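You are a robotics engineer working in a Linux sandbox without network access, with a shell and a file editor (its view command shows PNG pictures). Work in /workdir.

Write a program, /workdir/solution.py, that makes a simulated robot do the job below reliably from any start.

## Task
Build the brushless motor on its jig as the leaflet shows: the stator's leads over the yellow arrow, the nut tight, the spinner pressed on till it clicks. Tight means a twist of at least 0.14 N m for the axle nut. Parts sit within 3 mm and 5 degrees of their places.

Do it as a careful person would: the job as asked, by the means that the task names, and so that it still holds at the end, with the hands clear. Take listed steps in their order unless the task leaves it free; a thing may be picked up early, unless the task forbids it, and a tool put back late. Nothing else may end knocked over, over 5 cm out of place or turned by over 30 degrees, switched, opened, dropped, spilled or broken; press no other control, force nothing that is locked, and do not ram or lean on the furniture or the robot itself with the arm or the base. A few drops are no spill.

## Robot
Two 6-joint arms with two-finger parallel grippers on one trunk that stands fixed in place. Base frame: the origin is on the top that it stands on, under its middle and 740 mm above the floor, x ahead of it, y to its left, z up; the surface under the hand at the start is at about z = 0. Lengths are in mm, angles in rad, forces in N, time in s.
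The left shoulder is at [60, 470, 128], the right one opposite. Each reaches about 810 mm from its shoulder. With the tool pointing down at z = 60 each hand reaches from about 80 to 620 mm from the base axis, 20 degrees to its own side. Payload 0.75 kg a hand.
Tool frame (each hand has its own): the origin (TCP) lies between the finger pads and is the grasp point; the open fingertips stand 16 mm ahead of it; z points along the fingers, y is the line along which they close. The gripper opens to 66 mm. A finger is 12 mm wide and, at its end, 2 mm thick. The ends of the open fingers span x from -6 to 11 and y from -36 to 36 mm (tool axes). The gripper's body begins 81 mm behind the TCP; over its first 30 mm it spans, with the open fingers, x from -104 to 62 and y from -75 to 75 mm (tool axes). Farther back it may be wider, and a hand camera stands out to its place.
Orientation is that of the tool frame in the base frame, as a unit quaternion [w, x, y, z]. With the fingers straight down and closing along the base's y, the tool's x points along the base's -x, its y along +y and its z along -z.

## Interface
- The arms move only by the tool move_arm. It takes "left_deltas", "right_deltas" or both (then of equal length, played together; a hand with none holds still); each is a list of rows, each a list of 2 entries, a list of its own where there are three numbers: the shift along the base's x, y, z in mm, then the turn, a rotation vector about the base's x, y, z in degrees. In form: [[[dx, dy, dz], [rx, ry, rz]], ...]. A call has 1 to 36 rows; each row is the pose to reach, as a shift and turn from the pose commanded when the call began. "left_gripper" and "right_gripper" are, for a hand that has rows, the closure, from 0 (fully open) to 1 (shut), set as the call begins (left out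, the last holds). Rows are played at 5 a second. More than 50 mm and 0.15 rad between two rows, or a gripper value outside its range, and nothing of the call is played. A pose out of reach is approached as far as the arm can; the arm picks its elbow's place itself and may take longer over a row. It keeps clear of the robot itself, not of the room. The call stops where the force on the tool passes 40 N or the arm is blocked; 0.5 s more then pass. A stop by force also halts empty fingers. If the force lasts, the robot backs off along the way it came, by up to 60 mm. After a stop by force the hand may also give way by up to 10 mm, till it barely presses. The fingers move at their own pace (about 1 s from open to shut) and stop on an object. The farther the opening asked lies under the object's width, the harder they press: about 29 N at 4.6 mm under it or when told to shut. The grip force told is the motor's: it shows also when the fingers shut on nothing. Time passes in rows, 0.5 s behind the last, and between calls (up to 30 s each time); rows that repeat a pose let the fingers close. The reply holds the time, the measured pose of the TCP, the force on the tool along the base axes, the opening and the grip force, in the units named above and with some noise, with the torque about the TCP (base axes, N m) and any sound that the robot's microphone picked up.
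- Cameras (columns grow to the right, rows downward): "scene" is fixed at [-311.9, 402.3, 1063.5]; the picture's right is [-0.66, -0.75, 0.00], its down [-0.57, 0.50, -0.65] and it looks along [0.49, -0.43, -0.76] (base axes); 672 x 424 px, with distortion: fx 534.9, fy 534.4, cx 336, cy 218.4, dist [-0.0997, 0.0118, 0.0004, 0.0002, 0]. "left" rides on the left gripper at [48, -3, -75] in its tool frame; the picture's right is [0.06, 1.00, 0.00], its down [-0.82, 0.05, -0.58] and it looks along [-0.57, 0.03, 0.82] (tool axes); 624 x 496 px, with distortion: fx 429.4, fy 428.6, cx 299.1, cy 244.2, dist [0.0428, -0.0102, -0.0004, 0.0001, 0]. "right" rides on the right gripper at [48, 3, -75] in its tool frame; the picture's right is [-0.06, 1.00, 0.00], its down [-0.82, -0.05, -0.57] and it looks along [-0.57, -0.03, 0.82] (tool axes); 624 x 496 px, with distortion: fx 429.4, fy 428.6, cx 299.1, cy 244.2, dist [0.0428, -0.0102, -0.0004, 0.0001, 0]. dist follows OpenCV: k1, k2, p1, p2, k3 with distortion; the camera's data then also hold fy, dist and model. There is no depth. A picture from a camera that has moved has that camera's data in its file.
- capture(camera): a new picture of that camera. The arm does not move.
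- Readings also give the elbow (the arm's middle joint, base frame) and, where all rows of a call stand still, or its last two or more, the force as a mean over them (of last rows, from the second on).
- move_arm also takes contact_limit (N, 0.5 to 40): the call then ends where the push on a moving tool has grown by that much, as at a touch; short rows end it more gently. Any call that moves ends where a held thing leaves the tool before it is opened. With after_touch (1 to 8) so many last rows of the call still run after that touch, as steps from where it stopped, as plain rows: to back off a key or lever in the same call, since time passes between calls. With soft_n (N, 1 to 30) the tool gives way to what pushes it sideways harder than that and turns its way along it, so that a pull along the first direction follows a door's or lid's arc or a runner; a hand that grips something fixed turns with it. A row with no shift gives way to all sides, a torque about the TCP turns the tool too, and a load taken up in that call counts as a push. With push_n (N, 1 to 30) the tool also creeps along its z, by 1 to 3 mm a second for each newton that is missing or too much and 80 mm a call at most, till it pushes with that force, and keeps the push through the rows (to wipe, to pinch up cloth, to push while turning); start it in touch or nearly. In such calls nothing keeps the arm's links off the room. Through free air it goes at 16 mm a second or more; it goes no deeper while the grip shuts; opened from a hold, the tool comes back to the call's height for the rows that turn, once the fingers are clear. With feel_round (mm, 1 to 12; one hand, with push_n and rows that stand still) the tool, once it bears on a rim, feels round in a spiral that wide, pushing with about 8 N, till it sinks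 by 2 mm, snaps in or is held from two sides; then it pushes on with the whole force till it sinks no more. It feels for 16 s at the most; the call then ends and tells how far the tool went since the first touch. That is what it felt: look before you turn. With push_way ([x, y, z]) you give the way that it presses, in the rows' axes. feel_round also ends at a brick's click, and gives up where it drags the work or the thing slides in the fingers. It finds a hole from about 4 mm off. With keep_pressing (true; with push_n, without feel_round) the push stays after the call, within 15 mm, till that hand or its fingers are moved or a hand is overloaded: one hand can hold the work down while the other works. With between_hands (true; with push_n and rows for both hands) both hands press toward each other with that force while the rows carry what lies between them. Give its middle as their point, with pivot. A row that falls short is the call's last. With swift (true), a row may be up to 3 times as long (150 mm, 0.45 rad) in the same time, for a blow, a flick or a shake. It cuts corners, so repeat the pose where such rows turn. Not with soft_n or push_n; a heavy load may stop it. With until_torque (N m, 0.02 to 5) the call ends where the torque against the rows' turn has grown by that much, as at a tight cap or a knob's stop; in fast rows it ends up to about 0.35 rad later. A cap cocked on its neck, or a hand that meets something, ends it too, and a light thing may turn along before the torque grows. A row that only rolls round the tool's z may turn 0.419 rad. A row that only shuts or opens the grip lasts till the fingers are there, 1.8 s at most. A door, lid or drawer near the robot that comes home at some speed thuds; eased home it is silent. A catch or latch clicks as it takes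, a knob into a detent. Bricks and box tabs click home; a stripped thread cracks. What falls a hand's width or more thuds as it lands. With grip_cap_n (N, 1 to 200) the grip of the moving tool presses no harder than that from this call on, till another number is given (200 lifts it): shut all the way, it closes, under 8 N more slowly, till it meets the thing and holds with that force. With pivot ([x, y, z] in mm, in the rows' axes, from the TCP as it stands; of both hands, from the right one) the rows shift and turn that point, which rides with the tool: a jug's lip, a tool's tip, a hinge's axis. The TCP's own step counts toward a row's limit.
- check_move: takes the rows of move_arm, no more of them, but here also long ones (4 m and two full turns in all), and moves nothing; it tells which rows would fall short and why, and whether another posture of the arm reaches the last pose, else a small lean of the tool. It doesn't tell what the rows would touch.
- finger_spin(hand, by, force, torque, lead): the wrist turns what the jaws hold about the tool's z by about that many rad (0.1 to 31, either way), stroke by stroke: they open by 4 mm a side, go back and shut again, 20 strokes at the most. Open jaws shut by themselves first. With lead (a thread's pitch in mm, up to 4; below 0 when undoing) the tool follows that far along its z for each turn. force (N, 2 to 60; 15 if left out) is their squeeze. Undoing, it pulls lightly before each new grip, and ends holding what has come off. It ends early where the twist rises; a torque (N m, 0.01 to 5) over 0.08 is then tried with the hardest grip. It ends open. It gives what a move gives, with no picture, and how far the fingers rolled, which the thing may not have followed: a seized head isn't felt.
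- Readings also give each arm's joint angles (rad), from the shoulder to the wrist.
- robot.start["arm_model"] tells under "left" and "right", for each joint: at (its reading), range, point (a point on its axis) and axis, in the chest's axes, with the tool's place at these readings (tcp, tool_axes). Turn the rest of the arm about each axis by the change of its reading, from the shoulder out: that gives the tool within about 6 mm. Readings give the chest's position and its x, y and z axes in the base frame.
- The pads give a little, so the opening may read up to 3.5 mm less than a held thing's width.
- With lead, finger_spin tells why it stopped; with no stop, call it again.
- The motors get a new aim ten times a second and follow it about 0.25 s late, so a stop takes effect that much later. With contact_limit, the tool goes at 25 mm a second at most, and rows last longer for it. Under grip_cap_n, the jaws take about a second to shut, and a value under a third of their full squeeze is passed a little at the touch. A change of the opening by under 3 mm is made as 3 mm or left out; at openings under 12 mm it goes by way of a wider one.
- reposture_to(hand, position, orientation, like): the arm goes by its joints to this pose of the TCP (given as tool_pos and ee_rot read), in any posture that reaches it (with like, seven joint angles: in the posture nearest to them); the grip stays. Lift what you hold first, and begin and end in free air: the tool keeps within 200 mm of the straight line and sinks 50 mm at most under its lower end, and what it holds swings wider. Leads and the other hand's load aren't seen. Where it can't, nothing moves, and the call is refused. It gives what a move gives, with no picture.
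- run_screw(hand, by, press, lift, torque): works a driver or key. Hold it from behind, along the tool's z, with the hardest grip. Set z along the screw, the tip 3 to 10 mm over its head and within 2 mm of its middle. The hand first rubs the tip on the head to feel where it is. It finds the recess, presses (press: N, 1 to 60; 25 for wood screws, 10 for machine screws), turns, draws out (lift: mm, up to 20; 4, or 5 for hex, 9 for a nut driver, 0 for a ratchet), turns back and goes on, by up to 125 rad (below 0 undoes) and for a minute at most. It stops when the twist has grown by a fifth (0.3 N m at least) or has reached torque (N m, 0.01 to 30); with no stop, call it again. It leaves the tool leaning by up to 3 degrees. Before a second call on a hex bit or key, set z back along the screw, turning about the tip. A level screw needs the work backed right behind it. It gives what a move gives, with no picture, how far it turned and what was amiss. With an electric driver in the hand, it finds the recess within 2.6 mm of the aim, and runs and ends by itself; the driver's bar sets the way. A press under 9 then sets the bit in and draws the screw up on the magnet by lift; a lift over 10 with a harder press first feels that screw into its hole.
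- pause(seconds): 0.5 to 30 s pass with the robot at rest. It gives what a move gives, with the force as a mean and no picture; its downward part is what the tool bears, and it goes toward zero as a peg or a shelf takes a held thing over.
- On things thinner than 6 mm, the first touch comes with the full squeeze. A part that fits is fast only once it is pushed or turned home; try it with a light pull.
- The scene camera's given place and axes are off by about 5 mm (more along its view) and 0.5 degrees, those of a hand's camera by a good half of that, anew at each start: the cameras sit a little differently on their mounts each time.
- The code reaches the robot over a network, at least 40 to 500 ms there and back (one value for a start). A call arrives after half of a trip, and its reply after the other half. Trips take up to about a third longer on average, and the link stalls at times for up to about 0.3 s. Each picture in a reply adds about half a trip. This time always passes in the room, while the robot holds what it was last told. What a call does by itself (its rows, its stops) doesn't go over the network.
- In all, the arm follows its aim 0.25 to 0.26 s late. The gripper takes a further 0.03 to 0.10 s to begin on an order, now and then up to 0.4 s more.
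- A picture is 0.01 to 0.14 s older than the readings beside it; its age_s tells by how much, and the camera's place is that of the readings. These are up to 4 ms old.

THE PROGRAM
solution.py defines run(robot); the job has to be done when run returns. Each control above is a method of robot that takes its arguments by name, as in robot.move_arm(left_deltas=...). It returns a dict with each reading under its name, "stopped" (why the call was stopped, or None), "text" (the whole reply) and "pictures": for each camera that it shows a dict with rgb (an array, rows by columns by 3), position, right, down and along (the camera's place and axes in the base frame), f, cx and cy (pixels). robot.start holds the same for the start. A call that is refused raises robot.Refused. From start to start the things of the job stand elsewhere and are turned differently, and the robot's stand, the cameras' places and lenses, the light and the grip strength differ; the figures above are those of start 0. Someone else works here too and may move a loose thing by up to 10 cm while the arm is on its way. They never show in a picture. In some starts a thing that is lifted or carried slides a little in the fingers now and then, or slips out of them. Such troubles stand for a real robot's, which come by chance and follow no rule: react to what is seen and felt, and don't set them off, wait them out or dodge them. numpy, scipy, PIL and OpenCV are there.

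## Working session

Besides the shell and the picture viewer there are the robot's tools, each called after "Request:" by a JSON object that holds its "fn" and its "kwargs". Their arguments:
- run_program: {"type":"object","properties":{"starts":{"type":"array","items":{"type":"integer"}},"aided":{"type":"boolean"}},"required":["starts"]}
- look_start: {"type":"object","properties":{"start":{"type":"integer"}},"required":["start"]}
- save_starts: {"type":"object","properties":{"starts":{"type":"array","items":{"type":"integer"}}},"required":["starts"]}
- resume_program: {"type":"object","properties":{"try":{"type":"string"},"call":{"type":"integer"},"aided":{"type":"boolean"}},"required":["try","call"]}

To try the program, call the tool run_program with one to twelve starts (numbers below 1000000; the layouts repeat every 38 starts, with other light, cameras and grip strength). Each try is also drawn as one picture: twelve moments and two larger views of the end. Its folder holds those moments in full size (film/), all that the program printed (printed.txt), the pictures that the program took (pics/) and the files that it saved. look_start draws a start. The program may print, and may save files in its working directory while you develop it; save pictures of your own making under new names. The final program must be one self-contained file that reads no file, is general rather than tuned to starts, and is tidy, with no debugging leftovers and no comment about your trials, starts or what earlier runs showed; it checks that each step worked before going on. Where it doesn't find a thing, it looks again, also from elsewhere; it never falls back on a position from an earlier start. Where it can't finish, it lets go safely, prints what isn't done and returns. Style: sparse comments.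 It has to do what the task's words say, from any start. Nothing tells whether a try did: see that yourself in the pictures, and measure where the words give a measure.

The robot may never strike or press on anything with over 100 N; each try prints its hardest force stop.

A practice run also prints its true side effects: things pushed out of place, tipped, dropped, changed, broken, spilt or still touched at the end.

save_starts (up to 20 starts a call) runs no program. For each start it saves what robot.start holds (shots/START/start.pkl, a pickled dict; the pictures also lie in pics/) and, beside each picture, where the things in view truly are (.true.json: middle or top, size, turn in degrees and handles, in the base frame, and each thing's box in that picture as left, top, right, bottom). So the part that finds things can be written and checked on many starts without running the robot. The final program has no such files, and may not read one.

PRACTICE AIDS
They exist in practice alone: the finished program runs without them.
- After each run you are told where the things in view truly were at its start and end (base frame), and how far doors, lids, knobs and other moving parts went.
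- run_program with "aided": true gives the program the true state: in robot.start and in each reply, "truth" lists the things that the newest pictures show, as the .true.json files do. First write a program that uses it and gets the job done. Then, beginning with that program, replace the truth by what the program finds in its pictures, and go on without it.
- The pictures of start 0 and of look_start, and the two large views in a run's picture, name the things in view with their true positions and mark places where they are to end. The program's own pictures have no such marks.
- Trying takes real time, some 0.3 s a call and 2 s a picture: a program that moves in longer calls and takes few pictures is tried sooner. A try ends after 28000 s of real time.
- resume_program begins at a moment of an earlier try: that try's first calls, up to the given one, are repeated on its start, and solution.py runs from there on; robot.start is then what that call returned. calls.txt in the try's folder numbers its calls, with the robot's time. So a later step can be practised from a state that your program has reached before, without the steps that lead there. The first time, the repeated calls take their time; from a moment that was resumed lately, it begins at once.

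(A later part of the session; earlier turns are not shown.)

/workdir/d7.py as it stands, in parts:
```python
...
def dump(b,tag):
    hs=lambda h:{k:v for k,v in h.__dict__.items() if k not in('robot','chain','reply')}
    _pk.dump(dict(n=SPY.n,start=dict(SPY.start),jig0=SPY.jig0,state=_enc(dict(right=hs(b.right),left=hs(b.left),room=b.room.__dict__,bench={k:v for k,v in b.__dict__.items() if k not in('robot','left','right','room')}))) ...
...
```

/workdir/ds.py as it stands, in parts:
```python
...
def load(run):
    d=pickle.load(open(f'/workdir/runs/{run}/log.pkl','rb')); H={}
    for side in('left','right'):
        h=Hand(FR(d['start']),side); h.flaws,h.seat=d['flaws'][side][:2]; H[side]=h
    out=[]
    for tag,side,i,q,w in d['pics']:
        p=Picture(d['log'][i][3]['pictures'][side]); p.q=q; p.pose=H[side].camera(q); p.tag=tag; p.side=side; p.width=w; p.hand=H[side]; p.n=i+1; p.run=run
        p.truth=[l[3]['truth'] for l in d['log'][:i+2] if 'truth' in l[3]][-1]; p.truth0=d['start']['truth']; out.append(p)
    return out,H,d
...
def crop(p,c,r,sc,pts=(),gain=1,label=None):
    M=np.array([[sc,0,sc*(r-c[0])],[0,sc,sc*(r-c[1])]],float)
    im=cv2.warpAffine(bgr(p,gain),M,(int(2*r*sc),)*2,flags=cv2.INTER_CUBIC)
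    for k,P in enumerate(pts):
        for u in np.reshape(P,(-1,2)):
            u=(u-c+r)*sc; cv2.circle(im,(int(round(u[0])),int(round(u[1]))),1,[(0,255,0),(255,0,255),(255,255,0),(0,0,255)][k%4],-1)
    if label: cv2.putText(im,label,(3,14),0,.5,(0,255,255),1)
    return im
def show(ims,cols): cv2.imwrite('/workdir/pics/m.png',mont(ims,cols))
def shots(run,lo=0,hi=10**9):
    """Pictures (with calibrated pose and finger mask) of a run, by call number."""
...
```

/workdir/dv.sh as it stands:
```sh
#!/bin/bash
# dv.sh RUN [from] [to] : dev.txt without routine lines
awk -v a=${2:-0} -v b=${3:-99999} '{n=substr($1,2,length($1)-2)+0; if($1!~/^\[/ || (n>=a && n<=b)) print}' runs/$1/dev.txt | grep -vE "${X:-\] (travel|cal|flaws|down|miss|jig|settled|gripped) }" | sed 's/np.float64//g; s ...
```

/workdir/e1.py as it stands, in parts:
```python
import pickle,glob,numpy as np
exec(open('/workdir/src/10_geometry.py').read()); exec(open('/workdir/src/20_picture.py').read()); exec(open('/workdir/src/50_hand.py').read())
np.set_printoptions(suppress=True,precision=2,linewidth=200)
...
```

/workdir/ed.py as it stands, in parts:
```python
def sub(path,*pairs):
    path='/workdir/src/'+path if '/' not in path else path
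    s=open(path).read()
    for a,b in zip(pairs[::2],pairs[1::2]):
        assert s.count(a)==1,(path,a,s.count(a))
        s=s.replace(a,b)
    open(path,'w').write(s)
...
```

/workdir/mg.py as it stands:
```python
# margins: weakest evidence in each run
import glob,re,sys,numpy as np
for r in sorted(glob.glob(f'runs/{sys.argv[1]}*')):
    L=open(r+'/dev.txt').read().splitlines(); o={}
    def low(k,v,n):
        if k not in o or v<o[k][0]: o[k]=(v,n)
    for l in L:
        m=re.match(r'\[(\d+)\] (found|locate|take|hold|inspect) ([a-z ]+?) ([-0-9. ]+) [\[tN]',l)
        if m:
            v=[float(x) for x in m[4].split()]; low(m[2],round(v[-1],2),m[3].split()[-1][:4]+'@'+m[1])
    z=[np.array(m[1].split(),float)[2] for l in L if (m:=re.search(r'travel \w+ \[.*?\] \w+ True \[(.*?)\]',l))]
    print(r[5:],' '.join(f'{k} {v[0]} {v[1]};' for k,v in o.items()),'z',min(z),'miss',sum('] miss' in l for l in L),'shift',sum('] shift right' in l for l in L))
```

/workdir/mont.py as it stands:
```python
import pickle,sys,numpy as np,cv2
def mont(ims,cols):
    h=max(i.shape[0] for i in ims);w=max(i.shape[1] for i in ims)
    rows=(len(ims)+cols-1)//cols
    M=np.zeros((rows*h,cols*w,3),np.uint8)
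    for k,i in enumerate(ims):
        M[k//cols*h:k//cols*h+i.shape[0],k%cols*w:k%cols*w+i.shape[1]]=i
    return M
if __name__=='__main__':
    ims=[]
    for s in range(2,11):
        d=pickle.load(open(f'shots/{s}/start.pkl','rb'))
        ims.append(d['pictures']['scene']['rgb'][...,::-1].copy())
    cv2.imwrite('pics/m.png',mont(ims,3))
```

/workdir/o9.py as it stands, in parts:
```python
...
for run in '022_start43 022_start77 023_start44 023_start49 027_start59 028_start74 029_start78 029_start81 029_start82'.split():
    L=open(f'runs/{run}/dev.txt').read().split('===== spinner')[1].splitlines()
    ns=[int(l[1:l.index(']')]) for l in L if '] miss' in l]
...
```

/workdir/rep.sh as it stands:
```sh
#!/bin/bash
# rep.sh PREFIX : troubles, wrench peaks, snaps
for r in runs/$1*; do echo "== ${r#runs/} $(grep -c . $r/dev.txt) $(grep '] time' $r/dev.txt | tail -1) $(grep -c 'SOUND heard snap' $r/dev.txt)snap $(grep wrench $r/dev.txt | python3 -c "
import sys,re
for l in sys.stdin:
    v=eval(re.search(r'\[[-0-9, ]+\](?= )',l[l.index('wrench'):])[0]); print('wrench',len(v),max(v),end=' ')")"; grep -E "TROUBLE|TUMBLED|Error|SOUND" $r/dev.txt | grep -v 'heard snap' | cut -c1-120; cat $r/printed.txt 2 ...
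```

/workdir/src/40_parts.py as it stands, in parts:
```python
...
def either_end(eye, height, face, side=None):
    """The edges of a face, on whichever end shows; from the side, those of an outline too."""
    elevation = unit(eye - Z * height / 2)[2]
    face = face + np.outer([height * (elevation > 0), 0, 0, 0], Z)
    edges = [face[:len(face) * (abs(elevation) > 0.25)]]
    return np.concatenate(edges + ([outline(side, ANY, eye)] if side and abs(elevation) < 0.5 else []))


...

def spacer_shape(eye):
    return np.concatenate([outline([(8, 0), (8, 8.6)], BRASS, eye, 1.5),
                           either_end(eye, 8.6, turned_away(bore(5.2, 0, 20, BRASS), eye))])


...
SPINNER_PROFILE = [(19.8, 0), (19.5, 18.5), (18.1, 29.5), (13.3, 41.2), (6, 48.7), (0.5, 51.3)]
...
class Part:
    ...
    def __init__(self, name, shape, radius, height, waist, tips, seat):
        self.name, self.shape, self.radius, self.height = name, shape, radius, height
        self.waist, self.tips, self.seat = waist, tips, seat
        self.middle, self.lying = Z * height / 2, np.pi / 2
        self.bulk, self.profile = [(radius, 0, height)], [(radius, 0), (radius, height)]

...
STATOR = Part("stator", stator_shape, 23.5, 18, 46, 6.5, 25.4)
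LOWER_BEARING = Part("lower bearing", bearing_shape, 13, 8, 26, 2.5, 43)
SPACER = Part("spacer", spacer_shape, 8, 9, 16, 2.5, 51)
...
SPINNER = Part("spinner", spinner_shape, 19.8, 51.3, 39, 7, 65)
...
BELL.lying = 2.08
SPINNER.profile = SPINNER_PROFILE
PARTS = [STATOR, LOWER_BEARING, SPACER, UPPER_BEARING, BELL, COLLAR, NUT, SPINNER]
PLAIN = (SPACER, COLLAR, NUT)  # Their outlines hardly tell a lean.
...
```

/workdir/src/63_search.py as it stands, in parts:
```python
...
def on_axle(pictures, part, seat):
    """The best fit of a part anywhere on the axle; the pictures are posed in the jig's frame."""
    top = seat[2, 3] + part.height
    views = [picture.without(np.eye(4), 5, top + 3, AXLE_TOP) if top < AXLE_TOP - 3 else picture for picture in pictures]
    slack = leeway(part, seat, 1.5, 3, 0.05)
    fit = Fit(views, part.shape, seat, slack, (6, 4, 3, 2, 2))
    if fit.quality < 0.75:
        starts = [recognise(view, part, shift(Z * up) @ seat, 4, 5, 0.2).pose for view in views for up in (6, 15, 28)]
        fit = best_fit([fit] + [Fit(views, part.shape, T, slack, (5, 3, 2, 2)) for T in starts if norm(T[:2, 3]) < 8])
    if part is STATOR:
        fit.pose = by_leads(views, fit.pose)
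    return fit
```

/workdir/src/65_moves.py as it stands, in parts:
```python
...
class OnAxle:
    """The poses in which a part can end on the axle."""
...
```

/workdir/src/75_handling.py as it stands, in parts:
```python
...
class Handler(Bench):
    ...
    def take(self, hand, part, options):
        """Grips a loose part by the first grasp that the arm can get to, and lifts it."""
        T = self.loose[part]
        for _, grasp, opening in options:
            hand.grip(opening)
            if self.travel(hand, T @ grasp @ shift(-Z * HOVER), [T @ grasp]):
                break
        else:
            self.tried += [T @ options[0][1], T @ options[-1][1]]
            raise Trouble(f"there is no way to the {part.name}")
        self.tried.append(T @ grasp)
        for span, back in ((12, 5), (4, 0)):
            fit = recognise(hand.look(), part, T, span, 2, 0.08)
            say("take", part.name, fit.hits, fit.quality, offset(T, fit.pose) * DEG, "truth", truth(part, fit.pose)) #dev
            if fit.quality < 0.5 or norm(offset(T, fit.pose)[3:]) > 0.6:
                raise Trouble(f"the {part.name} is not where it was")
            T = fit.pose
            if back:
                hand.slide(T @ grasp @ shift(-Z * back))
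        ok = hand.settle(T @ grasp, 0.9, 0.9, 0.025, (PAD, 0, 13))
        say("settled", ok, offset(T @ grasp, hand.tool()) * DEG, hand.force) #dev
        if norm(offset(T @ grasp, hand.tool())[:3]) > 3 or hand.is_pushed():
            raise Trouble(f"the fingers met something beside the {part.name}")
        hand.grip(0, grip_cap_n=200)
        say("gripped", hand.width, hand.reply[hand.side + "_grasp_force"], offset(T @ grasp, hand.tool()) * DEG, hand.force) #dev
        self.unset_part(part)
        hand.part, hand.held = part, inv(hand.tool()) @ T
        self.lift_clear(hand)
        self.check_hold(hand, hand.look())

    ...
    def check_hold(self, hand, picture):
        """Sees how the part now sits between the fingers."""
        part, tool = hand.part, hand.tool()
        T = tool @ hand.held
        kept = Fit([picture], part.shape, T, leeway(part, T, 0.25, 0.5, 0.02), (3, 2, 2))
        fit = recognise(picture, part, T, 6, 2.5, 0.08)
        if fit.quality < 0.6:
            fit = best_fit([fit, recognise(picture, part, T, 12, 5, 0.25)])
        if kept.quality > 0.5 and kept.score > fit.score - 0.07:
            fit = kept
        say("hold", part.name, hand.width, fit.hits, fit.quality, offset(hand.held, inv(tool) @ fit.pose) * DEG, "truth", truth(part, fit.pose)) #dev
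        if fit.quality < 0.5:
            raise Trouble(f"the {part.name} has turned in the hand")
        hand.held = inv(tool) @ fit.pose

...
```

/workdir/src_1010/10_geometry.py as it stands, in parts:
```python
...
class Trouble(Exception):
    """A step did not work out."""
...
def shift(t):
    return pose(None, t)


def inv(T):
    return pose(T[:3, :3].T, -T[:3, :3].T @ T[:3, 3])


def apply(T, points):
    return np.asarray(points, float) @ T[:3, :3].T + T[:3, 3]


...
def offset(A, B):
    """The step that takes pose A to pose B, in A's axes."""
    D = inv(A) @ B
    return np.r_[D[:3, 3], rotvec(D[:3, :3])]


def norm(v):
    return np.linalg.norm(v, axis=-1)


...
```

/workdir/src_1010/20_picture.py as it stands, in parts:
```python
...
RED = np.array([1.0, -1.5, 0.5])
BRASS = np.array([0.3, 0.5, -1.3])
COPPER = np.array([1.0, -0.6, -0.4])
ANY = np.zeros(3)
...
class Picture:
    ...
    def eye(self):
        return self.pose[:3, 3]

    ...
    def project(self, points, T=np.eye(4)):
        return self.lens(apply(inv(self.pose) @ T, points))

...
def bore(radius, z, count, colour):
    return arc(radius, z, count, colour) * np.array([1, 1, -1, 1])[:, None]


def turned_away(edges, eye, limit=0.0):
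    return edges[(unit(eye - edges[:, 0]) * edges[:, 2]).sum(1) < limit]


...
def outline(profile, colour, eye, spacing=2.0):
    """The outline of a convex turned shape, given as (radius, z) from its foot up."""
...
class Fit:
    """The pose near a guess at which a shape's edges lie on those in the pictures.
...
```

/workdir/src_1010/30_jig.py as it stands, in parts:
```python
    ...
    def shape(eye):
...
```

```bash
cd /workdir && X='\] (cal|flaws|settled|jig|miss|down|gripped|travel|stroke|foot|nut) ' ./dv.sh 031_start93 440 500 | cut -c1-150 | head -24; grep -E "inspect spacer" runs/031_start95/dev.txt; grep -E "find spacer" runs/031_start94/dev.txt | cut -c1-170; grep "hold nut" runs/031_start91/dev.txt;  grep -h wrench runs/031_start9[04]/dev.txt | cut -c1-220; python3 fv.py 3 0.7 031_start93:452 458 471 031_start95:235 237 031_start91:394
```

```text
[450] inspect collar 62 0.98 [-0.3 -0.0  0.9 -0.1 -0.0 -0.0] truth [-0.2 -0.3  1.3] T0/0
[450] ===== nut
[454] locate nut 35 0.78 [-0.8  2.9 -3.5 -0.0 -0.2  0.0] truth [-2.9  0.2 -0.7] T0/0
[454] grasps []
[454] shift right SetAside 5 [(0.5, 8, 39), (0.5, 8, 39), (0.5, 8, 39), (0.5, 8, 39), (0.5, 8, 39), (0.5, 8, 39), (0.5, 8, 39), (0.5, 7, 39), (0.9, 15
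[454] shift left SetAside 5 []
[458] take nut 19 0.49 [ 1.7 -0.1  0.6  0.3 -0.4 -0.0] truth [-1.1 -0.1  0.2] T1/0
[458] TROUBLE the nut is not where it was
[467] locate nut 39 0.95 [ 0.4 -0.1  0.3  0.3  0.1 -0.0] truth [-2.3  0.  -0.2] T0/0
[467] grasps []
[467] shift right SetAside 5 [(0.4, 7, 39), (0.5, 7, 39), (0.5, 7, 39), (0.9, 15, 39), (0.9, 15, 39), (0.9, 15, 39), (1.0, 15, 39), (1.0, 15, 39), (1.
[467] shift left SetAside 5 []
[471] take nut 19 0.49 [ 1.1  0.5  0.2  0.5  0.0 -0.0] truth [-1.2  0.4  0. ] T1/0
[471] TROUBLE the nut is not where it was
[480] locate nut 39 0.95 [0.2 0.3 0.4 0.3 0.1 0.0] truth [-2.1  0.3  0.2] T0/0
[480] grasps []
[480] shift right SetAside 5 [(1.0, 15, 39), (1.0, 15, 39), (1.5, 15, 39), (1.6, 22, 39), (1.7, 22, 39), (1.7, 15, 39), (1.7, 23, 39), (2.4, 23, 39), 
[480] shift left SetAside 5 []
[485] take nut 34 0.92 [ 0.3 -1.0  2.3 -0.0  0.2  0.0] truth [-1.7 -0.8  2.6] T0/0
[487] take nut 25 0.64 [-0.3  0.1  0.5 -0.3 -0.1 -0.0] truth [-2.  -0.7  3.1] T0/0
[491] hold nut 23.0 20 0.87 [-0.4  0.1 -0.6 -0.2 -0.6  0.0] truth [-2.1 -0.1  2.9] T1/1
[237] inspect spacer 32 0.5 [ 1.2  2.0 -3.0  0.2  0.3  0.0] truth [ 2.   2.2 -3.5] T0/0
[240] inspect spacer 56 0.69 [ 0.4 -0.6  1.4 -0.3  0.2  0.0] truth [-0.2 -0.4  0.9] T0/0
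[96] find spacer [(0.48, array([309.0, -98.0,  17.0])), (0.41, array([309.0, -98.0,  17.0])), (0.37, array([ 230.0, -299.0,   27.0]))]
[196] find spacer [(0.66, array([ 303.0, -108.0,   26.0])), (0.59, array([ 303.0, -108.0,   26.0])), (0.36, array([297.0, -28.0,  27.0]))]
[366] hold nut 23.9 19 0.79 [ 0.2  0.5 -0.2 -0.5  0.3  0.0] truth [-1.8 -1.9  2.8] T3/1
[389] hold nut 23.6 25 0.93 [-0.4 -0.7  0.2  0.7 -0.5  0.0] truth [-2.3 -3.8  1.9] T1/0
[392] hold nut 23.6 23 0.85 [ 0.0 -0.1 -0.1  0.2 -0.2 -0.0] truth [-0.4 -0.7  0.7] T0/1
[394] hold nut 23.6 14 0.54 [-0.1 -0.1 -0.1  0.1 -0.2  0.0] truth [-0.2 -0.5  0.7] T0/1
[427] wrench 0.07 [0, 1, 8, 4, 7, -6, -1, -3, -2, 6, 5, 14, 15, 14, 13, 18, 16, 16, 14, 19, 19, 23] 23.1
[461] wrench 0.07 [0, -3, 10, 8, 13, 6, 8, 5, 5, 6, 8, 8, 1, -4, -1, -1, 5, 7, 15, 18, 15, 18, 18, 18, 20, 24] 23.0
[469] wrench 0.06 [0, -4, 7, 2, 9, 6, 14, 4, 4, 6, -2, -2, 0, 2, -2, 1, -1, -2, -2, -8, -3, -5, -5, -7, -9, -7, 1, 3, 9, 8, 11, 11, 17, 13, 16, 18, 13, 12, 23, 19] 23.3
[519] wrench 0.06 [0, -1, 8, 2, 10, 12, 10, 14, 6, 6, 6, 0, 2, 2, 5, 3, -1, 3, 1, 1, 2, -2, -5, 0, -1, -1, 0, -9, -11, -5, -6, -5, -1, 5, 8, 9, 18, 17, 17, 20, 16, 23, 22] 23.3
```

View /workdir/pics/m.png

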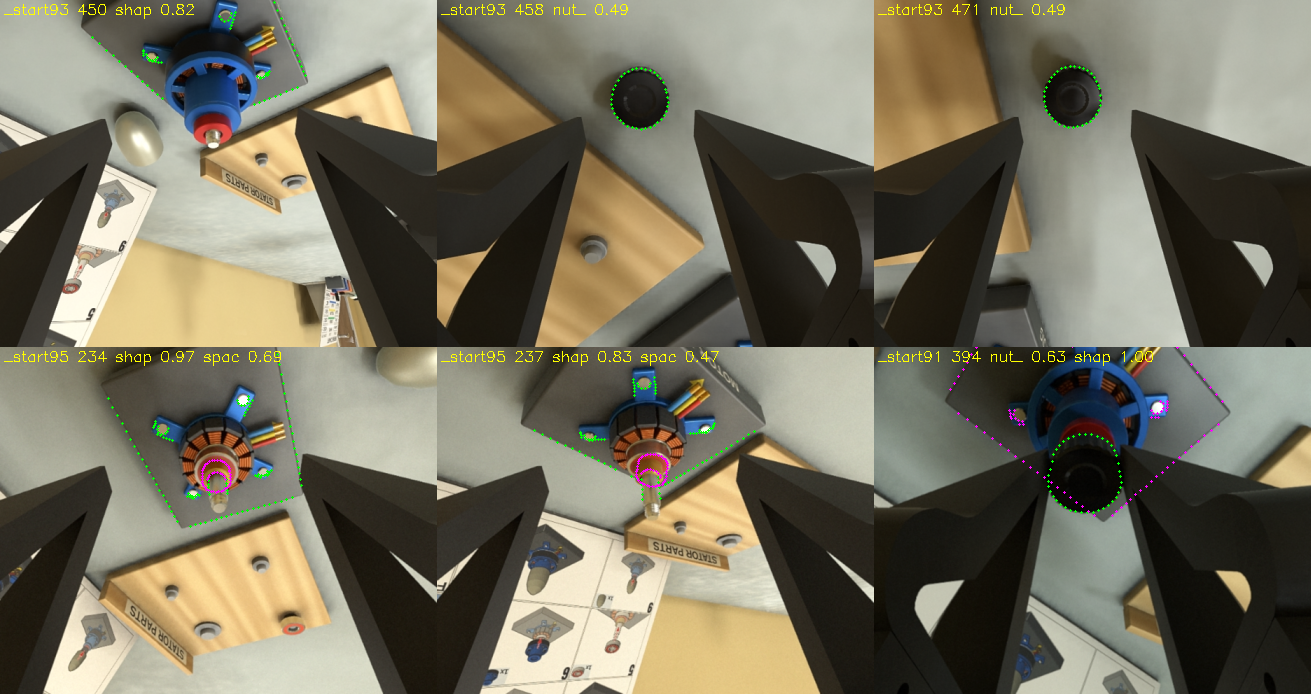

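```bash
cd /workdir && python3 - <<'E'
from ed import *
sub('src/40_parts.py','''        self.middle, self.lying = Z * height / 2, np.pi / 2
''','''        self.middle, self.lying, self.least_match = Z * height / 2, np.pi / 2, 0.5
''','''SPINNER.profile = SPINNER_PROFILE
''','''NUT.least_match = 0.4  # Its knurled outline is not quite round.
SPINNER.profile = SPINNER_PROFILE
''')
sub('src/75_handling.py','if fit.quality < 0.5 or norm(offset(T, fit.pose)[3:]) > 0.6','if fit.quality < part.least_match or norm(offset(T, fit.pose)[3:]) > 0.6',
'''        if fit.quality < 0.5:
            raise Trouble(f"the {part.name} has turned''','''        if fit.quality < part.least_match:
            raise Trouble(f"the {part.name} has turned''')
E
./build.sh devlog.py d7.py; rm -rf runs/00* runs/01* 2>/dev/null; ls runs | wc -l
```

```text
79
```

Request:
{"fn": "run_program", "kwargs": {"starts": [97,98,99,100,101,102,103,104], "aided": true}}

```text
start 97: the program ran to its end; ended at 837 s after 548 calls; force stops 0; side effects: none; picture: runs/032_start97/film.png
truly, at the start (base frame, mm): wound stator middle [188.0, 78.0, 9.0], turned -100.0 degrees; ball bearing middle [311.0, 130.0, 23.0], turned -88.0 degrees; ball bearing middle [314.0, 25.0, 23.0], turned -88.0 degrees; brass spacer middle [409.0, 28.0, 24.0], turned -88.0 degrees; rotor bell middle [207.0, -363.0, 21.0], turned -85.0 degrees; axle collar middle [294.0, -279.0, 22.0], turned -90.0 degrees; axle nut middle [393.0, -455.0, 7.0], turned -74.0 degrees; spinner cap middle [331.0, -400.0, 30.0], turned 85.0 degrees; rotor parts board middle [349.0, -324.0, 17.0], turned -90.0 degrees; motor jig middle [330.0, -150.0, 43.0], turned -90.0 degrees; stator parts board middle [368.0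, 77.0, 17.0], turned -88.0 degrees
truly, at the end (base frame, mm): wound stator middle [320.0, -150.0, 34.0], turned -90.0 degrees; rotor bell middle [331.0, -150.0, 50.0], turned -71.0 degrees; spinner cap middle [331.0, -150.0, 89.0], turned -165.0 degrees; rotor parts board middle [348.0, -324.0, 17.0], turned -90.0 degrees; motor jig middle [330.0, -150.0, 43.0], turned -90.0 degrees; motor leaflet middle [592.0, -131.0, 133.0], turned -88.0 degrees

start 98: the program ran to its end; ended at 589 s after 418 calls; force stops 0; side effects: none; picture: runs/032_start98/film.png
truly, at the start (base frame, mm): wound stator middle [440.0, -93.0, 9.0], turned -114.0 degrees; ball bearing middle [309.0, 125.0, 23.0], turned -103.0 degrees; ball bearing middle [286.0, 23.0, 23.0], turned -103.0 degrees; brass spacer middle [378.0, 2.0, 24.0], turned -103.0 degrees; rotor bell middle [349.0, -404.0, 33.0], turned -47.0 degrees; axle collar middle [289.0, -323.0, 22.0], turned -97.0 degrees; axle nut middle [581.0, -378.0, 7.0], turned -18.0 degrees; spinner cap middle [458.0, -373.0, 19.0], turned 74.0 degrees; rotor parts board middle [338.0, -375.0, 17.0], turned -97.0 degrees; motor jig middle [330.0, -150.0, 43.0], turned -90.0 degrees
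truly, at the end (base frame, mm): wound stator middle [319.0, -149.0, 34.0], turned -91.0 degrees; ball bearing middle [330.0, -150.0, 47.0], turned -103.0 degrees; ball bearing middle [285.0, 22.0, 23.0], turned -102.0 degrees; brass spacer middle [330.0, -150.0, 56.0], turned -127.0 degrees; rotor bell middle [349.0, -404.0, 33.0], turned -47.0 degrees; axle collar middle [289.0, -323.0, 22.0], turned -97.0 degrees; axle nut middle [581.0, -378.0, 7.0], turned -18.0 degrees; spinner cap middle [458.0, -373.0, 19.0], turned 74.0 degrees; rotor parts board middle [338.0, -375.0, 17.0], turned -97.0 degrees; motor jig middle [330.0, -150.0, 43.0], turned -90.0 degrees
Stopped: the spacer is nowhere to be seen. Not done: spacer, upper bearing, rotor bell, collar, nut, spinner.

start 99: the program ran to its end; ended at 896 s after 593 calls; force stops 0; side effects: none; picture: runs/032_start99/film.png
truly, at the start (base frame, mm): wound stator middle [423.0, 143.0, 9.0], turned 98.0 degrees; ball bearing middle [311.0, 42.0, 23.0], turned -73.0 degrees; ball bearing middle [341.0, -59.0, 23.0], turned -73.0 degrees; brass spacer middle [432.0, -31.0, 24.0], turned -73.0 degrees; rotor bell middle [442.0, -504.0, 33.0], turned -106.0 degrees; axle collar middle [349.0, -367.0, 22.0], turned -94.0 degrees; axle nut middle [242.0, -364.0, 7.0], turned -23.0 degrees; spinner cap middle [198.0, -226.0, 19.0], turned 53.0 degrees; rotor parts board middle [400.0, -415.0, 17.0], turned -94.0 degrees; motor jig middle [330.0, -200.0, 43.0], turned -90.0 degrees; motor leaflet middle [619.0, -200.0, 133.0], turned -90.0 degrees
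truly, at the end (base frame, mm): wound stator middle [319.0, -200.0, 34.0], turned -91.0 degrees; rotor bell middle [330.0, -200.0, 50.0], turned -47.0 degrees; spinner cap middle [330.0, -200.0, 89.0], turned -106.0 degrees; rotor parts board middle [400.0, -415.0, 17.0], turned -94.0 degrees; motor jig middle [330.0, -200.0, 43.0], turned -90.0 degrees; motor leaflet middle [619.0, -200.0, 133.0], turned -90.0 degrees

start 100: the program ran to its end; ended at 872 s after 622 calls; force stops 0; side effects: none; picture: runs/032_start100/film.png
truly, at the start (base frame, mm): wound stator middle [416.0, 78.0, 9.0], turned 23.0 degrees; ball bearing middle [237.0, 81.0, 23.0], turned -89.0 degrees; ball bearing middle [238.0, -24.0, 23.0], turned -89.0 degrees; brass spacer middle [333.0, -23.0, 24.0], turned -89.0 degrees; rotor bell middle [150.0, -49.0, 21.0], turned 11.0 degrees; axle collar middle [223.0, -278.0, 22.0], turned -98.0 degrees; axle nut middle [182.0, -350.0, 19.0], turned 95.0 degrees; spinner cap middle [340.0, -336.0, 31.0], turned 81.0 degrees; rotor parts board middle [272.0, -330.0, 17.0], turned -98.0 degrees; motor jig middle [280.0, -150.0, 43.0], turned -90.0 degrees; motor leaflet middle [569.0, -150.0, 133.0], turned -90.0 degrees
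truly, at the end (base frame, mm): wound stator middle [269.0, -150.0, 34.0], turned -90.0 degrees; rotor bell middle [280.0, -150.0, 50.0], turned 59.0 degrees; spinner cap middle [280.0, -150.0, 89.0], turned 56.0 degrees; rotor parts board middle [272.0, -330.0, 17.0], turned -98.0 degrees; motor jig middle [280.0, -150.0, 43.0], turned -90.0 degrees; motor leaflet middle [569.0, -150.0, 133.0], turned -90.0 degrees

start 101: the program ran to its end; ended at 965 s after 770 calls; force stops 0; side effects: none; picture: runs/032_start101/film.png
truly, at the start (base frame, mm): wound stator middle [149.0, 65.0, 15.0], turned -44.0 degrees; ball bearing middle [269.0, 138.0, 23.0], turned -122.0 degrees; ball bearing middle [213.0, 50.0, 23.0], turned -122.0 degrees; brass spacer middle [293.0, -1.0, 24.0], turned -122.0 degrees; rotor bell middle [443.0, -175.0, 21.0], turned -67.0 degrees; axle collar middle [324.0, -335.0, 22.0], turned -82.0 degrees; axle nut middle [444.0, -432.0, 19.0], turned -102.0 degrees; spinner cap middle [220.0, -211.0, 19.0], turned 161.0 degrees; stator parts board middle [286.0, 62.0, 17.0], turned -122.0 degrees; motor jig middle [330.0, -150.0, 43.0], turned -90.0 degrees; rotor parts board middle [385.0, -372.0, 17.0], turned -82.0 degrees; motor leaflet middle [610.0, -172.0, 133.0], turned -89.0 degrees
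truly, at the end (base frame, mm): wound stator middle [319.0, -150.0, 34.0], turned -90.0 degrees; ball bearing middle [330.0, -150.0, 47.0], turned 177.0 degrees; brass spacer middle [331.0, -150.0, 56.0], turned 138.0 degrees; rotor bell middle [330.0, -151.0, 50.0], turned -51.0 degrees; spinner cap middle [330.0, -151.0, 90.0], turned -28.0 degrees; rotor parts board middle [385.0, -372.0, 17.0], turned -82.0 degrees; motor jig middle [330.0, -150.0, 43.0], turned -91.0 degrees; motor leaflet middle [610.0, -172.0, 133.0], turned -89.0 degrees

start 102: the program ran to its end; ended at 893 s after 656 calls; force stops 0; side effects: none; picture: runs/032_start102/film.png
truly, at the start (base frame, mm): wound stator middle [352.0, 168.0, 17.0], turned -49.0 degrees; ball bearing middle [262.0, 131.0, 23.0], turned -97.0 degrees; ball bearing middle [250.0, 26.0, 23.0], turned -97.0 degrees; brass spacer middle [344.0, 15.0, 24.0], turned -97.0 degrees; rotor bell middle [199.0, -293.0, 21.0], turned 77.0 degrees; axle collar middle [327.0, -276.0, 22.0], turned -91.0 degrees; axle nut middle [200.0, -169.0, 7.0], turned -117.0 degrees; spinner cap middle [330.0, -479.0, 19.0], turned 134.0 degrees; stator parts board middle [310.0, 69.0, 17.0], turned -97.0 degrees; motor jig middle [330.0, -150.0, 43.0], turned -90.0 degrees; motor leaflet middle [607.0, -150.0, 133.0], turned -88.0 degrees; rotor parts board middle [381.0, -322.0, 17.0], turned -91.0 degrees
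truly, at the end (base frame, mm): wound stator middle [319.0, -150.0, 34.0], turned -90.0 degrees; brass spacer middle [330.0, -150.0, 56.0], turned -114.0 degrees; rotor bell middle [331.0, -150.0, 50.0], turned 68.0 degrees; axle nut middle [330.0, -150.0, 86.0], turned 33.0 degrees; spinner cap middle [331.0, -150.0, 89.0], turned -15.0 degrees; rotor parts board middle [381.0, -322.0, 17.0], turned -91.0 degrees; motor jig middle [330.0, -150.0, 43.0], turned -90.0 degrees; motor leaflet middle [607.0, -150.0, 133.0], turned -88.0 degrees

start 103: the program ran to its end; ended at 902 s after 540 calls; force stops 0; side effects: none; picture: runs/032_start103/film.png
truly, at the start (base frame, mm): wound stator middle [184.0, 158.0, 16.0], turned 85.0 degrees; ball bearing middle [191.0, 104.0, 23.0], turned -89.0 degrees; ball bearing middle [193.0, -1.0, 23.0], turned -89.0 degrees; brass spacer middle [288.0, 0.0, 24.0], turned -89.0 degrees; rotor bell middle [319.0, -265.0, 33.0], turned -47.0 degrees; axle collar middle [214.0, -302.0, 22.0], turned -81.0 degrees; axle nut middle [267.0, -397.0, 19.0], turned 112.0 degrees; spinner cap middle [230.0, -487.0, 19.0], turned -69.0 degrees; rotor parts board middle [275.0, -338.0, 17.0], turned -81.0 degrees; motor leaflet middle [506.0, -137.0, 133.0], turned -87.0 degrees; motor jig middle [230.0, -150.0, 43.0], turned -90.0 degrees
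truly, at the end (base frame, mm): wound stator middle [219.0, -150.0, 34.0], turned -91.0 degrees; ball bearing middle [231.0, -150.0, 47.0], turned -134.0 degrees; ball bearing middle [230.0, -150.0, 64.0], turned -77.0 degrees; brass spacer middle [230.0, -150.0, 56.0], turned -90.0 degrees; rotor bell middle [231.0, -150.0, 50.0], turned -22.0 degrees; spinner cap middle [231.0, -150.0, 89.0], turned 20.0 degrees; rotor parts board middle [275.0, -338.0, 17.0], turned -81.0 degrees; motor leaflet middle [506.0, -137.0, 133.0], turned -87.0 degrees; motor jig middle [230.0, -150.0, 43.0], turned -90.0 degrees

start 104: the program ran to its end; ended at 875 s after 575 calls; force stops 0; side effects: none; picture: runs/032_start104/film.png
truly, at the start (base frame, mm): wound stator middle [336.0, 102.0, 21.0], turned 65.0 degrees; ball bearing middle [233.0, 101.0, 23.0], turned -101.0 degrees; ball bearing middle [213.0, -2.0, 23.0], turned -101.0 degrees; brass spacer middle [306.0, -20.0, 24.0], turned -101.0 degrees; rotor bell middle [224.0, -211.0, 21.0], turned -156.0 degrees; axle collar middle [308.0, -336.0, 22.0], turned -80.0 degrees; axle nut middle [382.0, -438.0, 19.0], turned 142.0 degrees; spinner cap middle [216.0, -310.0, 19.0], turned -97.0 degrees; stator parts board middle [276.0, 37.0, 17.0], turned -101.0 degrees; motor jig middle [330.0, -150.0, 43.0], turned -90.0 degrees; rotor parts board middle [370.0, -371.0, 17.0], turned -80.0 degrees; motor leaflet middle [593.0, -143.0, 133.0], turned -90.0 degrees
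truly, at the end (base frame, mm): wound stator middle [319.0, -150.0, 34.0], turned -90.0 degrees; brass spacer middle [330.0, -150.0, 56.0], turned -139.0 degrees; rotor bell middle [330.0, -149.0, 50.0], turned -170.0 degrees; spinner cap middle [330.0, -149.0, 89.0], turned -12.0 degrees; rotor parts board middle [370.0, -372.0, 17.0], turned -80.0 degrees; motor jig middle [330.0, -150.0, 43.0], turned -90.0 degrees; motor leaflet middle [593.0, -143.0, 133.0], turned -90.0 degrees
```

```bash
cd /workdir; ./rep.sh 032 | cut -c1-160; python3 mg.py 032; X='\] (cal|flaws|settled|miss|gripped|travel) ' ./dv.sh 032_start98 205 420 | cut -c1-150 | head -40
```

```text
== 032_start100 433 [622] time 1083.06 158.06 1snap wrench 12 23 
[537] TROUBLE the spinner is not where it was
== 032_start101 490 [770] time 1218.09 140.71 1snap wrench 37 22 
[183] TROUBLE the stator does not go down the axle
[205] TROUBLE the stator is not where it was
[691] TROUBLE there is no way to take the spinner down
== 032_start102 439 [656] time 1133.89 159.75 1snap wrench 6 25 
[118] TROUBLE the left arm could not take its bearings from the jig
[363] TROUBLE the rotor bell slipped out of the hand
== 032_start103 371 [540] time 1120.94 119.46 1snap wrench 24 24 
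== 032_start104 384 [575] time 1150.26 138.18 1snap wrench 38 26 
[236] TROUBLE the spacer is not where it was
== 032_start97 356 [548] time 1048.91 104.4 1snap wrench 30 22 
== 032_start98 237 [418] time 788.72 167.47 0snap 
Stopped: the spacer is nowhere to be seen. Not done: spacer, upper bearing, rotor bell, collar, nut, spinner.
== 032_start99 388 [593] time 1061.71 127.53 1snap wrench 18 24 
032_start100 found 0.71 nut@96; locate 0.27 spin@546; take 0.24 spin@537; hold 0.57 nut@453; inspect 0.74 spac@288; z -9.5 miss 22 shift 4
032_start101 found 0.79 stat@96; locate 0.0 stat@214; take 0.06 stat@205; hold 0.72 stat@143; inspect 0.6 spac@418; z -7.7 miss 33 shift 0
032_start102 found 0.78 nut@96; locate 0.68 stat@128; take 0.73 nut@485; hold 0.74 stat@205; inspect 0.23 bell@375; z -14.4 miss 23 shift 2
032_start103 found 0.73 nut@84; locate 0.89 coll@335; take 0.73 nut@378; hold 0.77 bell@307; inspect 0.76 spac@252; z -9.3 miss 17 shift 1
032_start104 found 0.62 spac@96; locate 0.61 spac@230; take 0.33 spac@236; hold 0.73 nut@408; inspect 0.64 spac@226; z -12.0 miss 19 shift 0
032_start97 found 0.81 spac@96; locate 0.92 bell@272; take 0.78 nut@361; hold 0.86 spac@208; inspect 0.77 nut@477; z -9.1 miss 18 shift 0
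032_start98 found 0.68 spin@96; locate 0.85 spac@194; take 0.85 spac@198; hold 0.9 stat@127; inspect 0.46 spac@233; z -8.5 miss 7 shift 0
032_start99 found 0.78 spin@96; locate 0.85 spin@517; take 0.78 nut@415; hold 0.82 nut@429; inspect 0.74 nut@513; z -7.7 miss 19 shift 1
[211] hold spacer 14.0 27 1.0 [-0.3  0.7  0.4 -1.8  0.1 -0.0] truth [ 1.7 -1.1 -0.3] T1/4
[214] hold spacer 14.0 26 1.0 [-0.0  0.1 -0.3 -0.6  0.2 -0.0] truth [ 0.2 -1.   0.4] T0/2
[214] jig 79 0.94 [-0.3 -0.7 -0.8 -0.1  0.0  0.1]
[217] hold spacer 14.0 26 1.0 [ 0.0  0.1 -0.1 -0.1  0.1  0.0] truth [-0.6 -0.3  1. ] T0/2
[217] jig 68 0.96 [-0.1  0.2 -0.8 -0.1  0.1  0.0]
[218] down 34.33 True [-0.3  0.5 34.5 -0.2 -0.1 -0.1] [1.4 1.5 3.8] 14.0 None
[219] down 27.33 True [-0.3  0.8 27.3 -0.3 -0.0 -0.2] [-0.3  0.0  6.0] 14.0 None
[220] down 20.33 True [-0.1 -0.1 19.8 -0.3  0.0  0.0] [0.3 1.1 4.4] 14.0 None
[221] down 13.33 True [ 0.0 -0.3 12.0 -0.0 -0.1 -0.1] [1.4 1.5 2.9] 14.0 None
[222] down 6.33 True [-0.2 -0.2  5.1  0.0 -0.1  0.3] [0.7 0.1 3.5] 14.0 None
[223] down 2.83 True [ 0.0 -0.2  3.3  0.3 -0.0 -0.2] [0.3 0.6 3.3] 14.0 None
[224] down -0.67 True [-0.1 -0.2  2.3  0.0 -0.2  0.2] [-5.1 -6.4  7.7] 14.0 None
[230] jig 108 0.97 [-0.2  0.6 -0.5 -0.0  0.1 -0.0]
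[233] jig 79 0.9 [ 0.5 -0.1 -1.3 -0.2 -0.0 -0.1]
[233] inspect spacer 30 0.46 [ 1.0  2.5 -3.1  0.2  0.1 -0.0] truth [ 1.6  2.5 -3.6] T0/0
[236] jig 88 0.95 [-0.5 -0.1 -0.8  0.1  0.1 -0.0]
[236] inspect spacer 42 0.51 [ 0.2 -0.0  1.4 -0.0 -0.0  0.0] truth [ 0.3 -0.1  0.9] T0/0
[249] find spacer [(0.36, ([463.0, 132.0,  26.0])), (0.36, ([377.0, -93.0,  31.0])), (0.35, ([374.0, -91.0,  30.0]))]
[267] find spacer [(0.35, ([ 356.0, -122.0,   30.0])), (0.34, ([376.0, -92.0,  31.0])), (0.32, ([401.0,  92.0,  19.0]))]
[329] find spacer [(0.38, ([ 260.0, -272.0,   20.0])), (0.38, ([ 300.0, -203.0,   15.0])), (0.37, ([ 306.0, -204.0,   17.0]))]
[347] find spacer [(0.42, ([ 290.0, -205.0,   19.0])), (0.38, ([ 262.0, -274.0,   20.0])), (0.3, ([401.0,  92.0,  19.0]))]
[394] find spacer [(0.42, ([ 291.0, -204.0,   18.0])), (0.4, ([ 290.0, -205.0,   19.0])), (0.35, ([400.0,  91.0,  20.0]))]
[412] find spacer [(0.38, ([ 303.0, -204.0,   17.0])), (0.26, ([248.0,   7.0,  21.0])), (0.26, ([437.0,  73.0,  21.0]))]
[418] time 788.72 167.47
```

```bash
cd /workdir && cat > o10.py <<'E'
from ds import *
import re,sys
ims=[]
for run in sys.argv[2:]:
    L=open(f'runs/{run}/dev.txt').read().splitlines()
    n=[int(l[1:l.index(']')]) for l in L if 'inspect '+sys.argv[1] in l]
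    P,d=shots(run,n[0]-4,n[0]+3); part={p.name:p for p in PARTS}[sys.argv[1]]
    for p in P[:3]:
        fj=[f for f in d['fits'] if f[0]==p.n and f[1]=='shape']
        if not fj: continue
        J=fj[-1][5]; T=J@shift(Z*(part.seat+.5)); e=part.shape(apply(inv(T),p.eye))
        c=p.project(part.middle,T); ims+=[crop(p,c,45,2.5,label=f'{run[-3:]} {p.n}'),crop(p,c,45,2.5,[p.project(e[:,0],T)])]
show(ims,6)
E
python3 o10.py spacer 032_start98 031_start95 032_start101 032_start104 030_start88; grep -h "inspect spacer" runs/0[23]*/dev.txt | awk '{print $5}' | sort -n | tr '\n' ' '
```

```text
0.46 0.48 0.5 0.51 0.55 0.58 0.58 0.6 0.61 0.64 0.64 0.65 0.65 0.66 0.67 0.68 0.69 0.69 0.69 0.7 0.71 0.71 0.71 0.72 0.73 0.73 0.73 0.73 0.74 0.74 0.74 0.74 0.75 0.75 0.75 0.75 0.75 0.76 0.76 0.76 0.76 0.77 0.77 0.77 0.77 0.78 0.78 0.78 0.78 0.78 0.79 0.8 0.8 0.8 0.8 0.8 0.8 0.82 0.82 0.82 0.84 0.84 0.85 0.86 0.87 0.87 0.88 0.88 0.89 
```

View /workdir/pics/m.png

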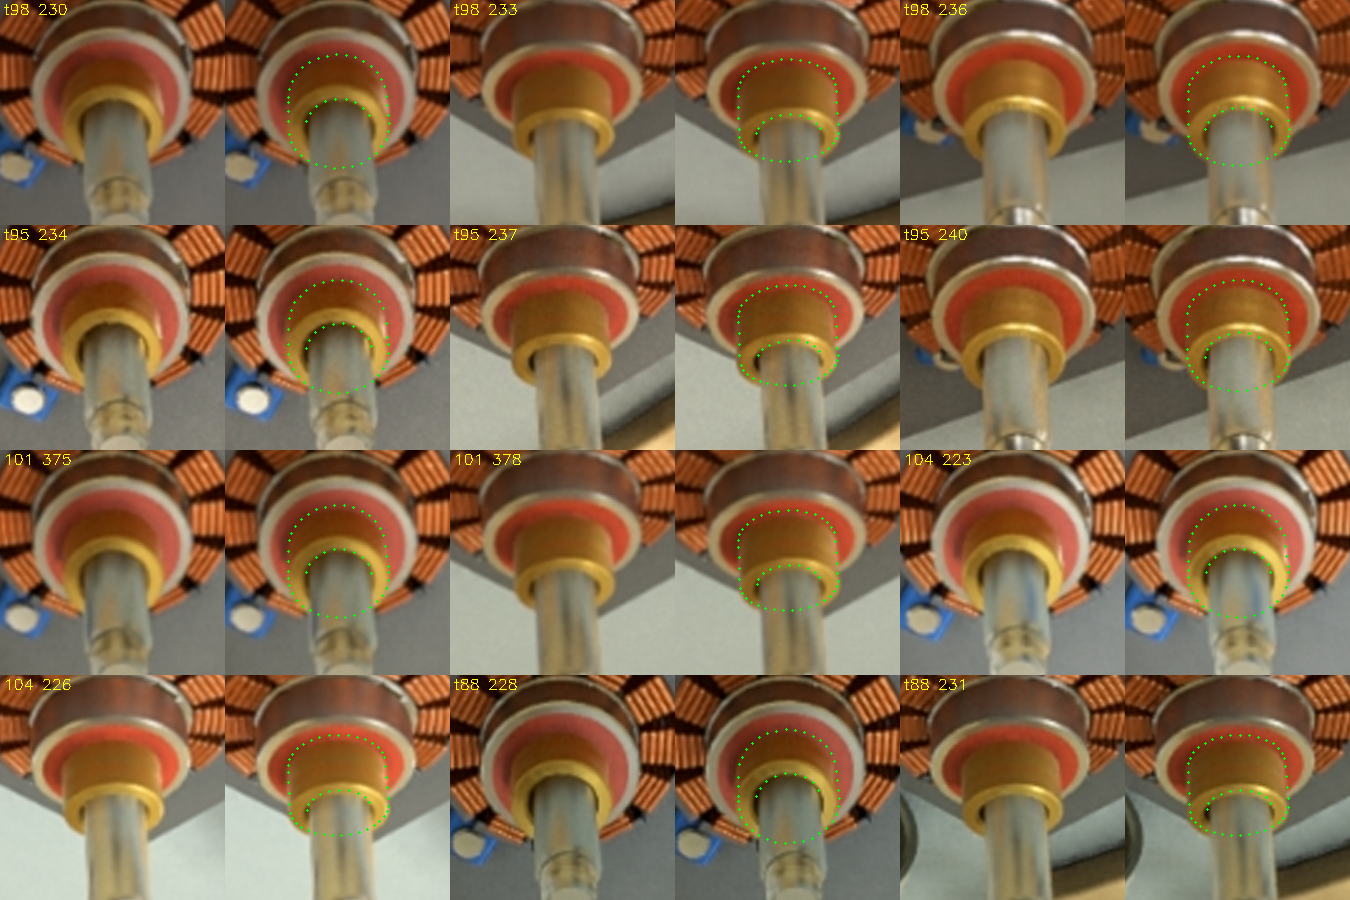

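```bash
cd /workdir && cat > mkinsp.py <<'E'
from ds import *
import re,os
out={}
for r in sorted(glob.glob('runs/0[23]*')):
    run=os.path.basename(r)
    if not os.path.exists(r+'/log.pkl') or run[:3] in('020','021','025'): continue
    L=open(r+'/dev.txt').read().splitlines()
    try: P,d=shots(run)
    except Exception as e: continue
    P={p.n:p for p in P}
    for part in PARTS:
        I=[i for i,l in enumerate(L) if 'inspect '+part.name in l]
        if not I: continue
        i=I[-1]; ns=[]
        for l in L[i::-1]:
            if '] jig ' in l: ns.append(int(l[1:l.index(']')]))
            elif not('] travel' in l or '] inspect' in l): break
        ps=[]
        for n in sorted(ns)[-3:]:
            fj=[f for f in d['fits'] if f[0]==n and f[1]=='shape']
            if fj and n in P:
                p=copy.copy(P[n]); p.pose=inv(max(fj,key=lambda f:f[3])[5])@p.pose; c=p.project(Z*60).astype(int)
                x0,y0=np.clip(c-150,0,p.size-300); p.rgb=p.rgb[y0:y0+300,x0:x0+300].astype(np.uint8); p.free=p.free[y0:y0+300,x0:x0+300].astype(np.uint8); p.centre=p.centre-[x0,y0]; p.size=np.array([300,300]); p.truth=None; ps.append(p.__dict__)
        out[run,part.name]=(ps,L[i])
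pickle.dump(out,open('tmp/insp.pkl','wb')); print(len(out))
E
python3 mkinsp.py; cat > o11.py <<'E'
from ds import *
D=pickle.load(open('tmp/insp.pkl','rb'))
def pics(ds):
    o=[]
    for d in ds:
        p=Picture.__new__(Picture); p.__dict__.update(d); p.rgb=p.rgb.astype(np.float32); p.free=p.free.astype(np.float32); o.append(p)
    return o
def test(part,prev,n=2,show_low=4):
    seat=OnAxle(np.eye(4),part).poses[0]
    for name in(part.name,prev.name):
        R=[]
        for (run,nm),(ps,l) in D.items():
            if nm==name and len(ps)>1:
                f=on_axle(pics(ps[:n]),part,seat); R.append((round(f.quality,2),run[2:3]+run[-3:],offset(seat,f.pose)[:3].round(1)))
        R.sort(key=lambda r:r[0]); O=np.array([r[2] for r in R])
        if name==part.name: print(' there ',len(R),np.percentile([r[0] for r in R],[0,5,25,50]).round(2),'xy',norm(O[:,:2]).max().round(1),'z',O[:,2].min(),O[:,2].max(),[r[:2] for r in R[:show_low]])
        else: print(' absent',len(R),np.percentile([r[0] for r in R],[50,75,95,100]).round(2),R[-1][1:])
if __name__=='__main__':
    base=SPACER.shape
    def variant(col,zmax,bore_on=True):
        def shape(eye):
            e=base(eye)
            e[e[:,0,2]<zmax,3]=col
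            return e
        return shape
    for nm,s in(('base',base),('red4',variant(-RED,4)),('red1',variant(-RED,1)),('mix',variant(.5*BRASS-.5*RED,4)),('mixall',variant(.6*BRASS-.4*RED,99))):
        SPACER.shape=s; print(nm); test(SPACER,LOWER_BEARING)
E
python3 o11.py | sed 's/np.float64//g' | cut -c1-200
```

```text
492
base
 there  63 [0.45 0.6  0.72 0.75] xy 2.6 z -3.0 2.2 [((0.45), '2t98'), ((0.5), '1t95'), ((0.58), '8t71'), ((0.6), '2101')]
 absent 64 [0.38 0.4  0.42 0.44] ('6t57', array([-0.6,  4.4, -2.3]))
red4
 there  63 [0.8  0.84 0.88 0.89] xy 0.7 z 1.0 1.8 [((0.8), '1t94'), ((0.84), '6t56'), ((0.84), '6t57'), ((0.84), '7t61')]
 absent 64 [0.69 0.71 0.74 0.75] ('0t89', array([0.3, 0.2, 0.9]))
red1
 there  63 [0.75 0.79 0.82 0.84] xy 0.7 z 1.0 1.7 [((0.75), '9t80'), ((0.78), '2t98'), ((0.79), '9t78'), ((0.79), '1t96')]
 absent 64 [0.63 0.65 0.68 0.69] ('9t82', array([0.4, 0.7, 0.9]))
mix
 there  63 [0.78 0.84 0.91 0.92] xy 0.7 z 1.0 1.8 [((0.78), '6t57'), ((0.82), '6t56'), ((0.82), '7t61'), ((0.84), '2104')]
 absent 64 [0.5  0.56 0.62 0.65] ('8t75', array([0.8, 0.8, 0.7]))
mixall
 there  63 [0.84 0.87 0.92 0.95] xy 0.7 z 1.0 1.8 [((0.84), '6t56'), ((0.84), '2104'), ((0.86), '6t57'), ((0.87), '7t64')]
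 absent 64 [0.34 0.37 0.42 0.49] ('3t44', array([2.2, 1.8, 1. ]))
```

```bash
cd /workdir && python3 - <<'E'
from ed import *
sub('src/20_picture.py','''COPPER = ''','''BRASS_ON_RED = np.array([-0.2, 0.9, -1.0])
COPPER = ''')
sub('src/40_parts.py','''def spacer_shape(eye):
    return np.concatenate([outline([(8, 0), (8, 8.6)], BRASS, eye, 1.5),
                           either_end(eye, 8.6, turned_away(bore(5.2, 0, 20, BRASS), eye))])''','''def spacer_shape(eye, colour=BRASS):
    return np.concatenate([outline([(8, 0), (8, 8.6)], colour, eye, 1.5),
                           either_end(eye, 8.6, turned_away(bore(5.2, 0, 20, colour), eye))])''')
sub('src/63_search.py','''    fit = Fit(views, part.shape, seat, slack, (6, 4, 3, 2, 2))
''','''    shape = functools.partial(spacer_shape, colour=BRASS_ON_RED) if part is SPACER else part.shape
    fit = Fit(views, shape, seat, slack, (6, 4, 3, 2, 2))
''','[Fit(views, part.shape, T, slack, (5, 3, 2, 2)) for T in starts if','[Fit(views, shape, T, slack, (5, 3, 2, 2)) for T in starts if')
E
cat > o12.py <<'E'
from o11 import *
class No: name='none'
for k,part in enumerate(PARTS):
    print(part.name)
    try: test(part,PARTS[k-1] if k else STATOR)
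    except Exception as e: print(e)
E
python3 o12.py | sed 's/np.float64//g' | cut -c1-200
```

```text
stator
 there  68 [0.77 0.96 0.98 0.99] xy 0.9 z -0.5 17.4 [((0.77), '2t73'), ((0.95), '7t61'), ((0.95), '1t94'), ((0.96), '6t56')]
 there  68 [0.77 0.96 0.98 0.99] xy 0.9 z -0.5 17.4 [((0.77), '2t73'), ((0.95), '7t61'), ((0.95), '1t94'), ((0.96), '6t56')]
lower bearing
 there  64 [1. 1. 1. 1.] xy 0.7 z 0.2 1.5 [((1.0), '2t41'), ((1.0), '2t43'), ((1.0), '2t58'), ((1.0), '2t70')]
 absent 68 [0.39 0.4  0.43 0.45] ('8t74', array([-0.1, -3.9, 11.6]))
spacer
 there  63 [0.84 0.86 0.92 0.95] xy 0.7 z 1.0 1.8 [((0.84), '6t56'), ((0.85), '7t64'), ((0.85), '2104'), ((0.86), '6t57')]
 absent 64 [0.32 0.35 0.38 0.43] ('3t44', array([2.2, 1.7, 1. ]))
upper bearing
 there  62 [1. 1. 1. 1.] xy 0.4 z 0.9 1.8 [((1.0), '2t41'), ((1.0), '2t43'), ((1.0), '2t58'), ((1.0), '2t70')]
 absent 63 [0.23 0.27 0.34 0.38] ('0119', array([ 1.9, -3.5, -5.7]))
rotor bell
 there  61 [0.27 0.88 0.91 0.92] xy 2.7 z 0.3 6.5 [((0.27), '2t73'), ((0.86), '2t41'), ((0.87), '8t71'), ((0.88), '9t67')]
 absent 62 [0.22 0.24 0.26 0.28] ('6t56', array([-4.4,  6.3, -2.5]))
collar
 there  59 [0.94 0.94 0.95 0.97] xy 0.8 z 0.6 1.2 [((0.94), '2t41'), ((0.94), '2t72'), ((0.94), '3t48'), ((0.94), '7t57')]
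 absent 61 [0.24 0.26 0.32 0.35] ('2101', array([ 2.5, -1.2,  1.6]))
nut
 there  59 [0.26 0.69 0.77 0.8 ] xy 5.5 z -3.5 5.6 [((0.26), '2t85'), ((0.3), '9t80'), ((0.33), '3t46'), ((0.73), '3t53')]
 absent 59 [0.38 0.44 0.51 0.55] ('9t82', array([  1.6,   9.7, -27.1]))
spinner
 there  56 [0.86 0.89 0.92 0.93] xy 1.2 z -1.1 1.3 [((0.86), '3t53'), ((0.87), '2t41'), ((0.88), '1t91'), ((0.89), '7t59')]
 absent 59 [0.3  0.33 0.36 0.38] ('2t99', array([0.8, 4.8, 7.5]))
```

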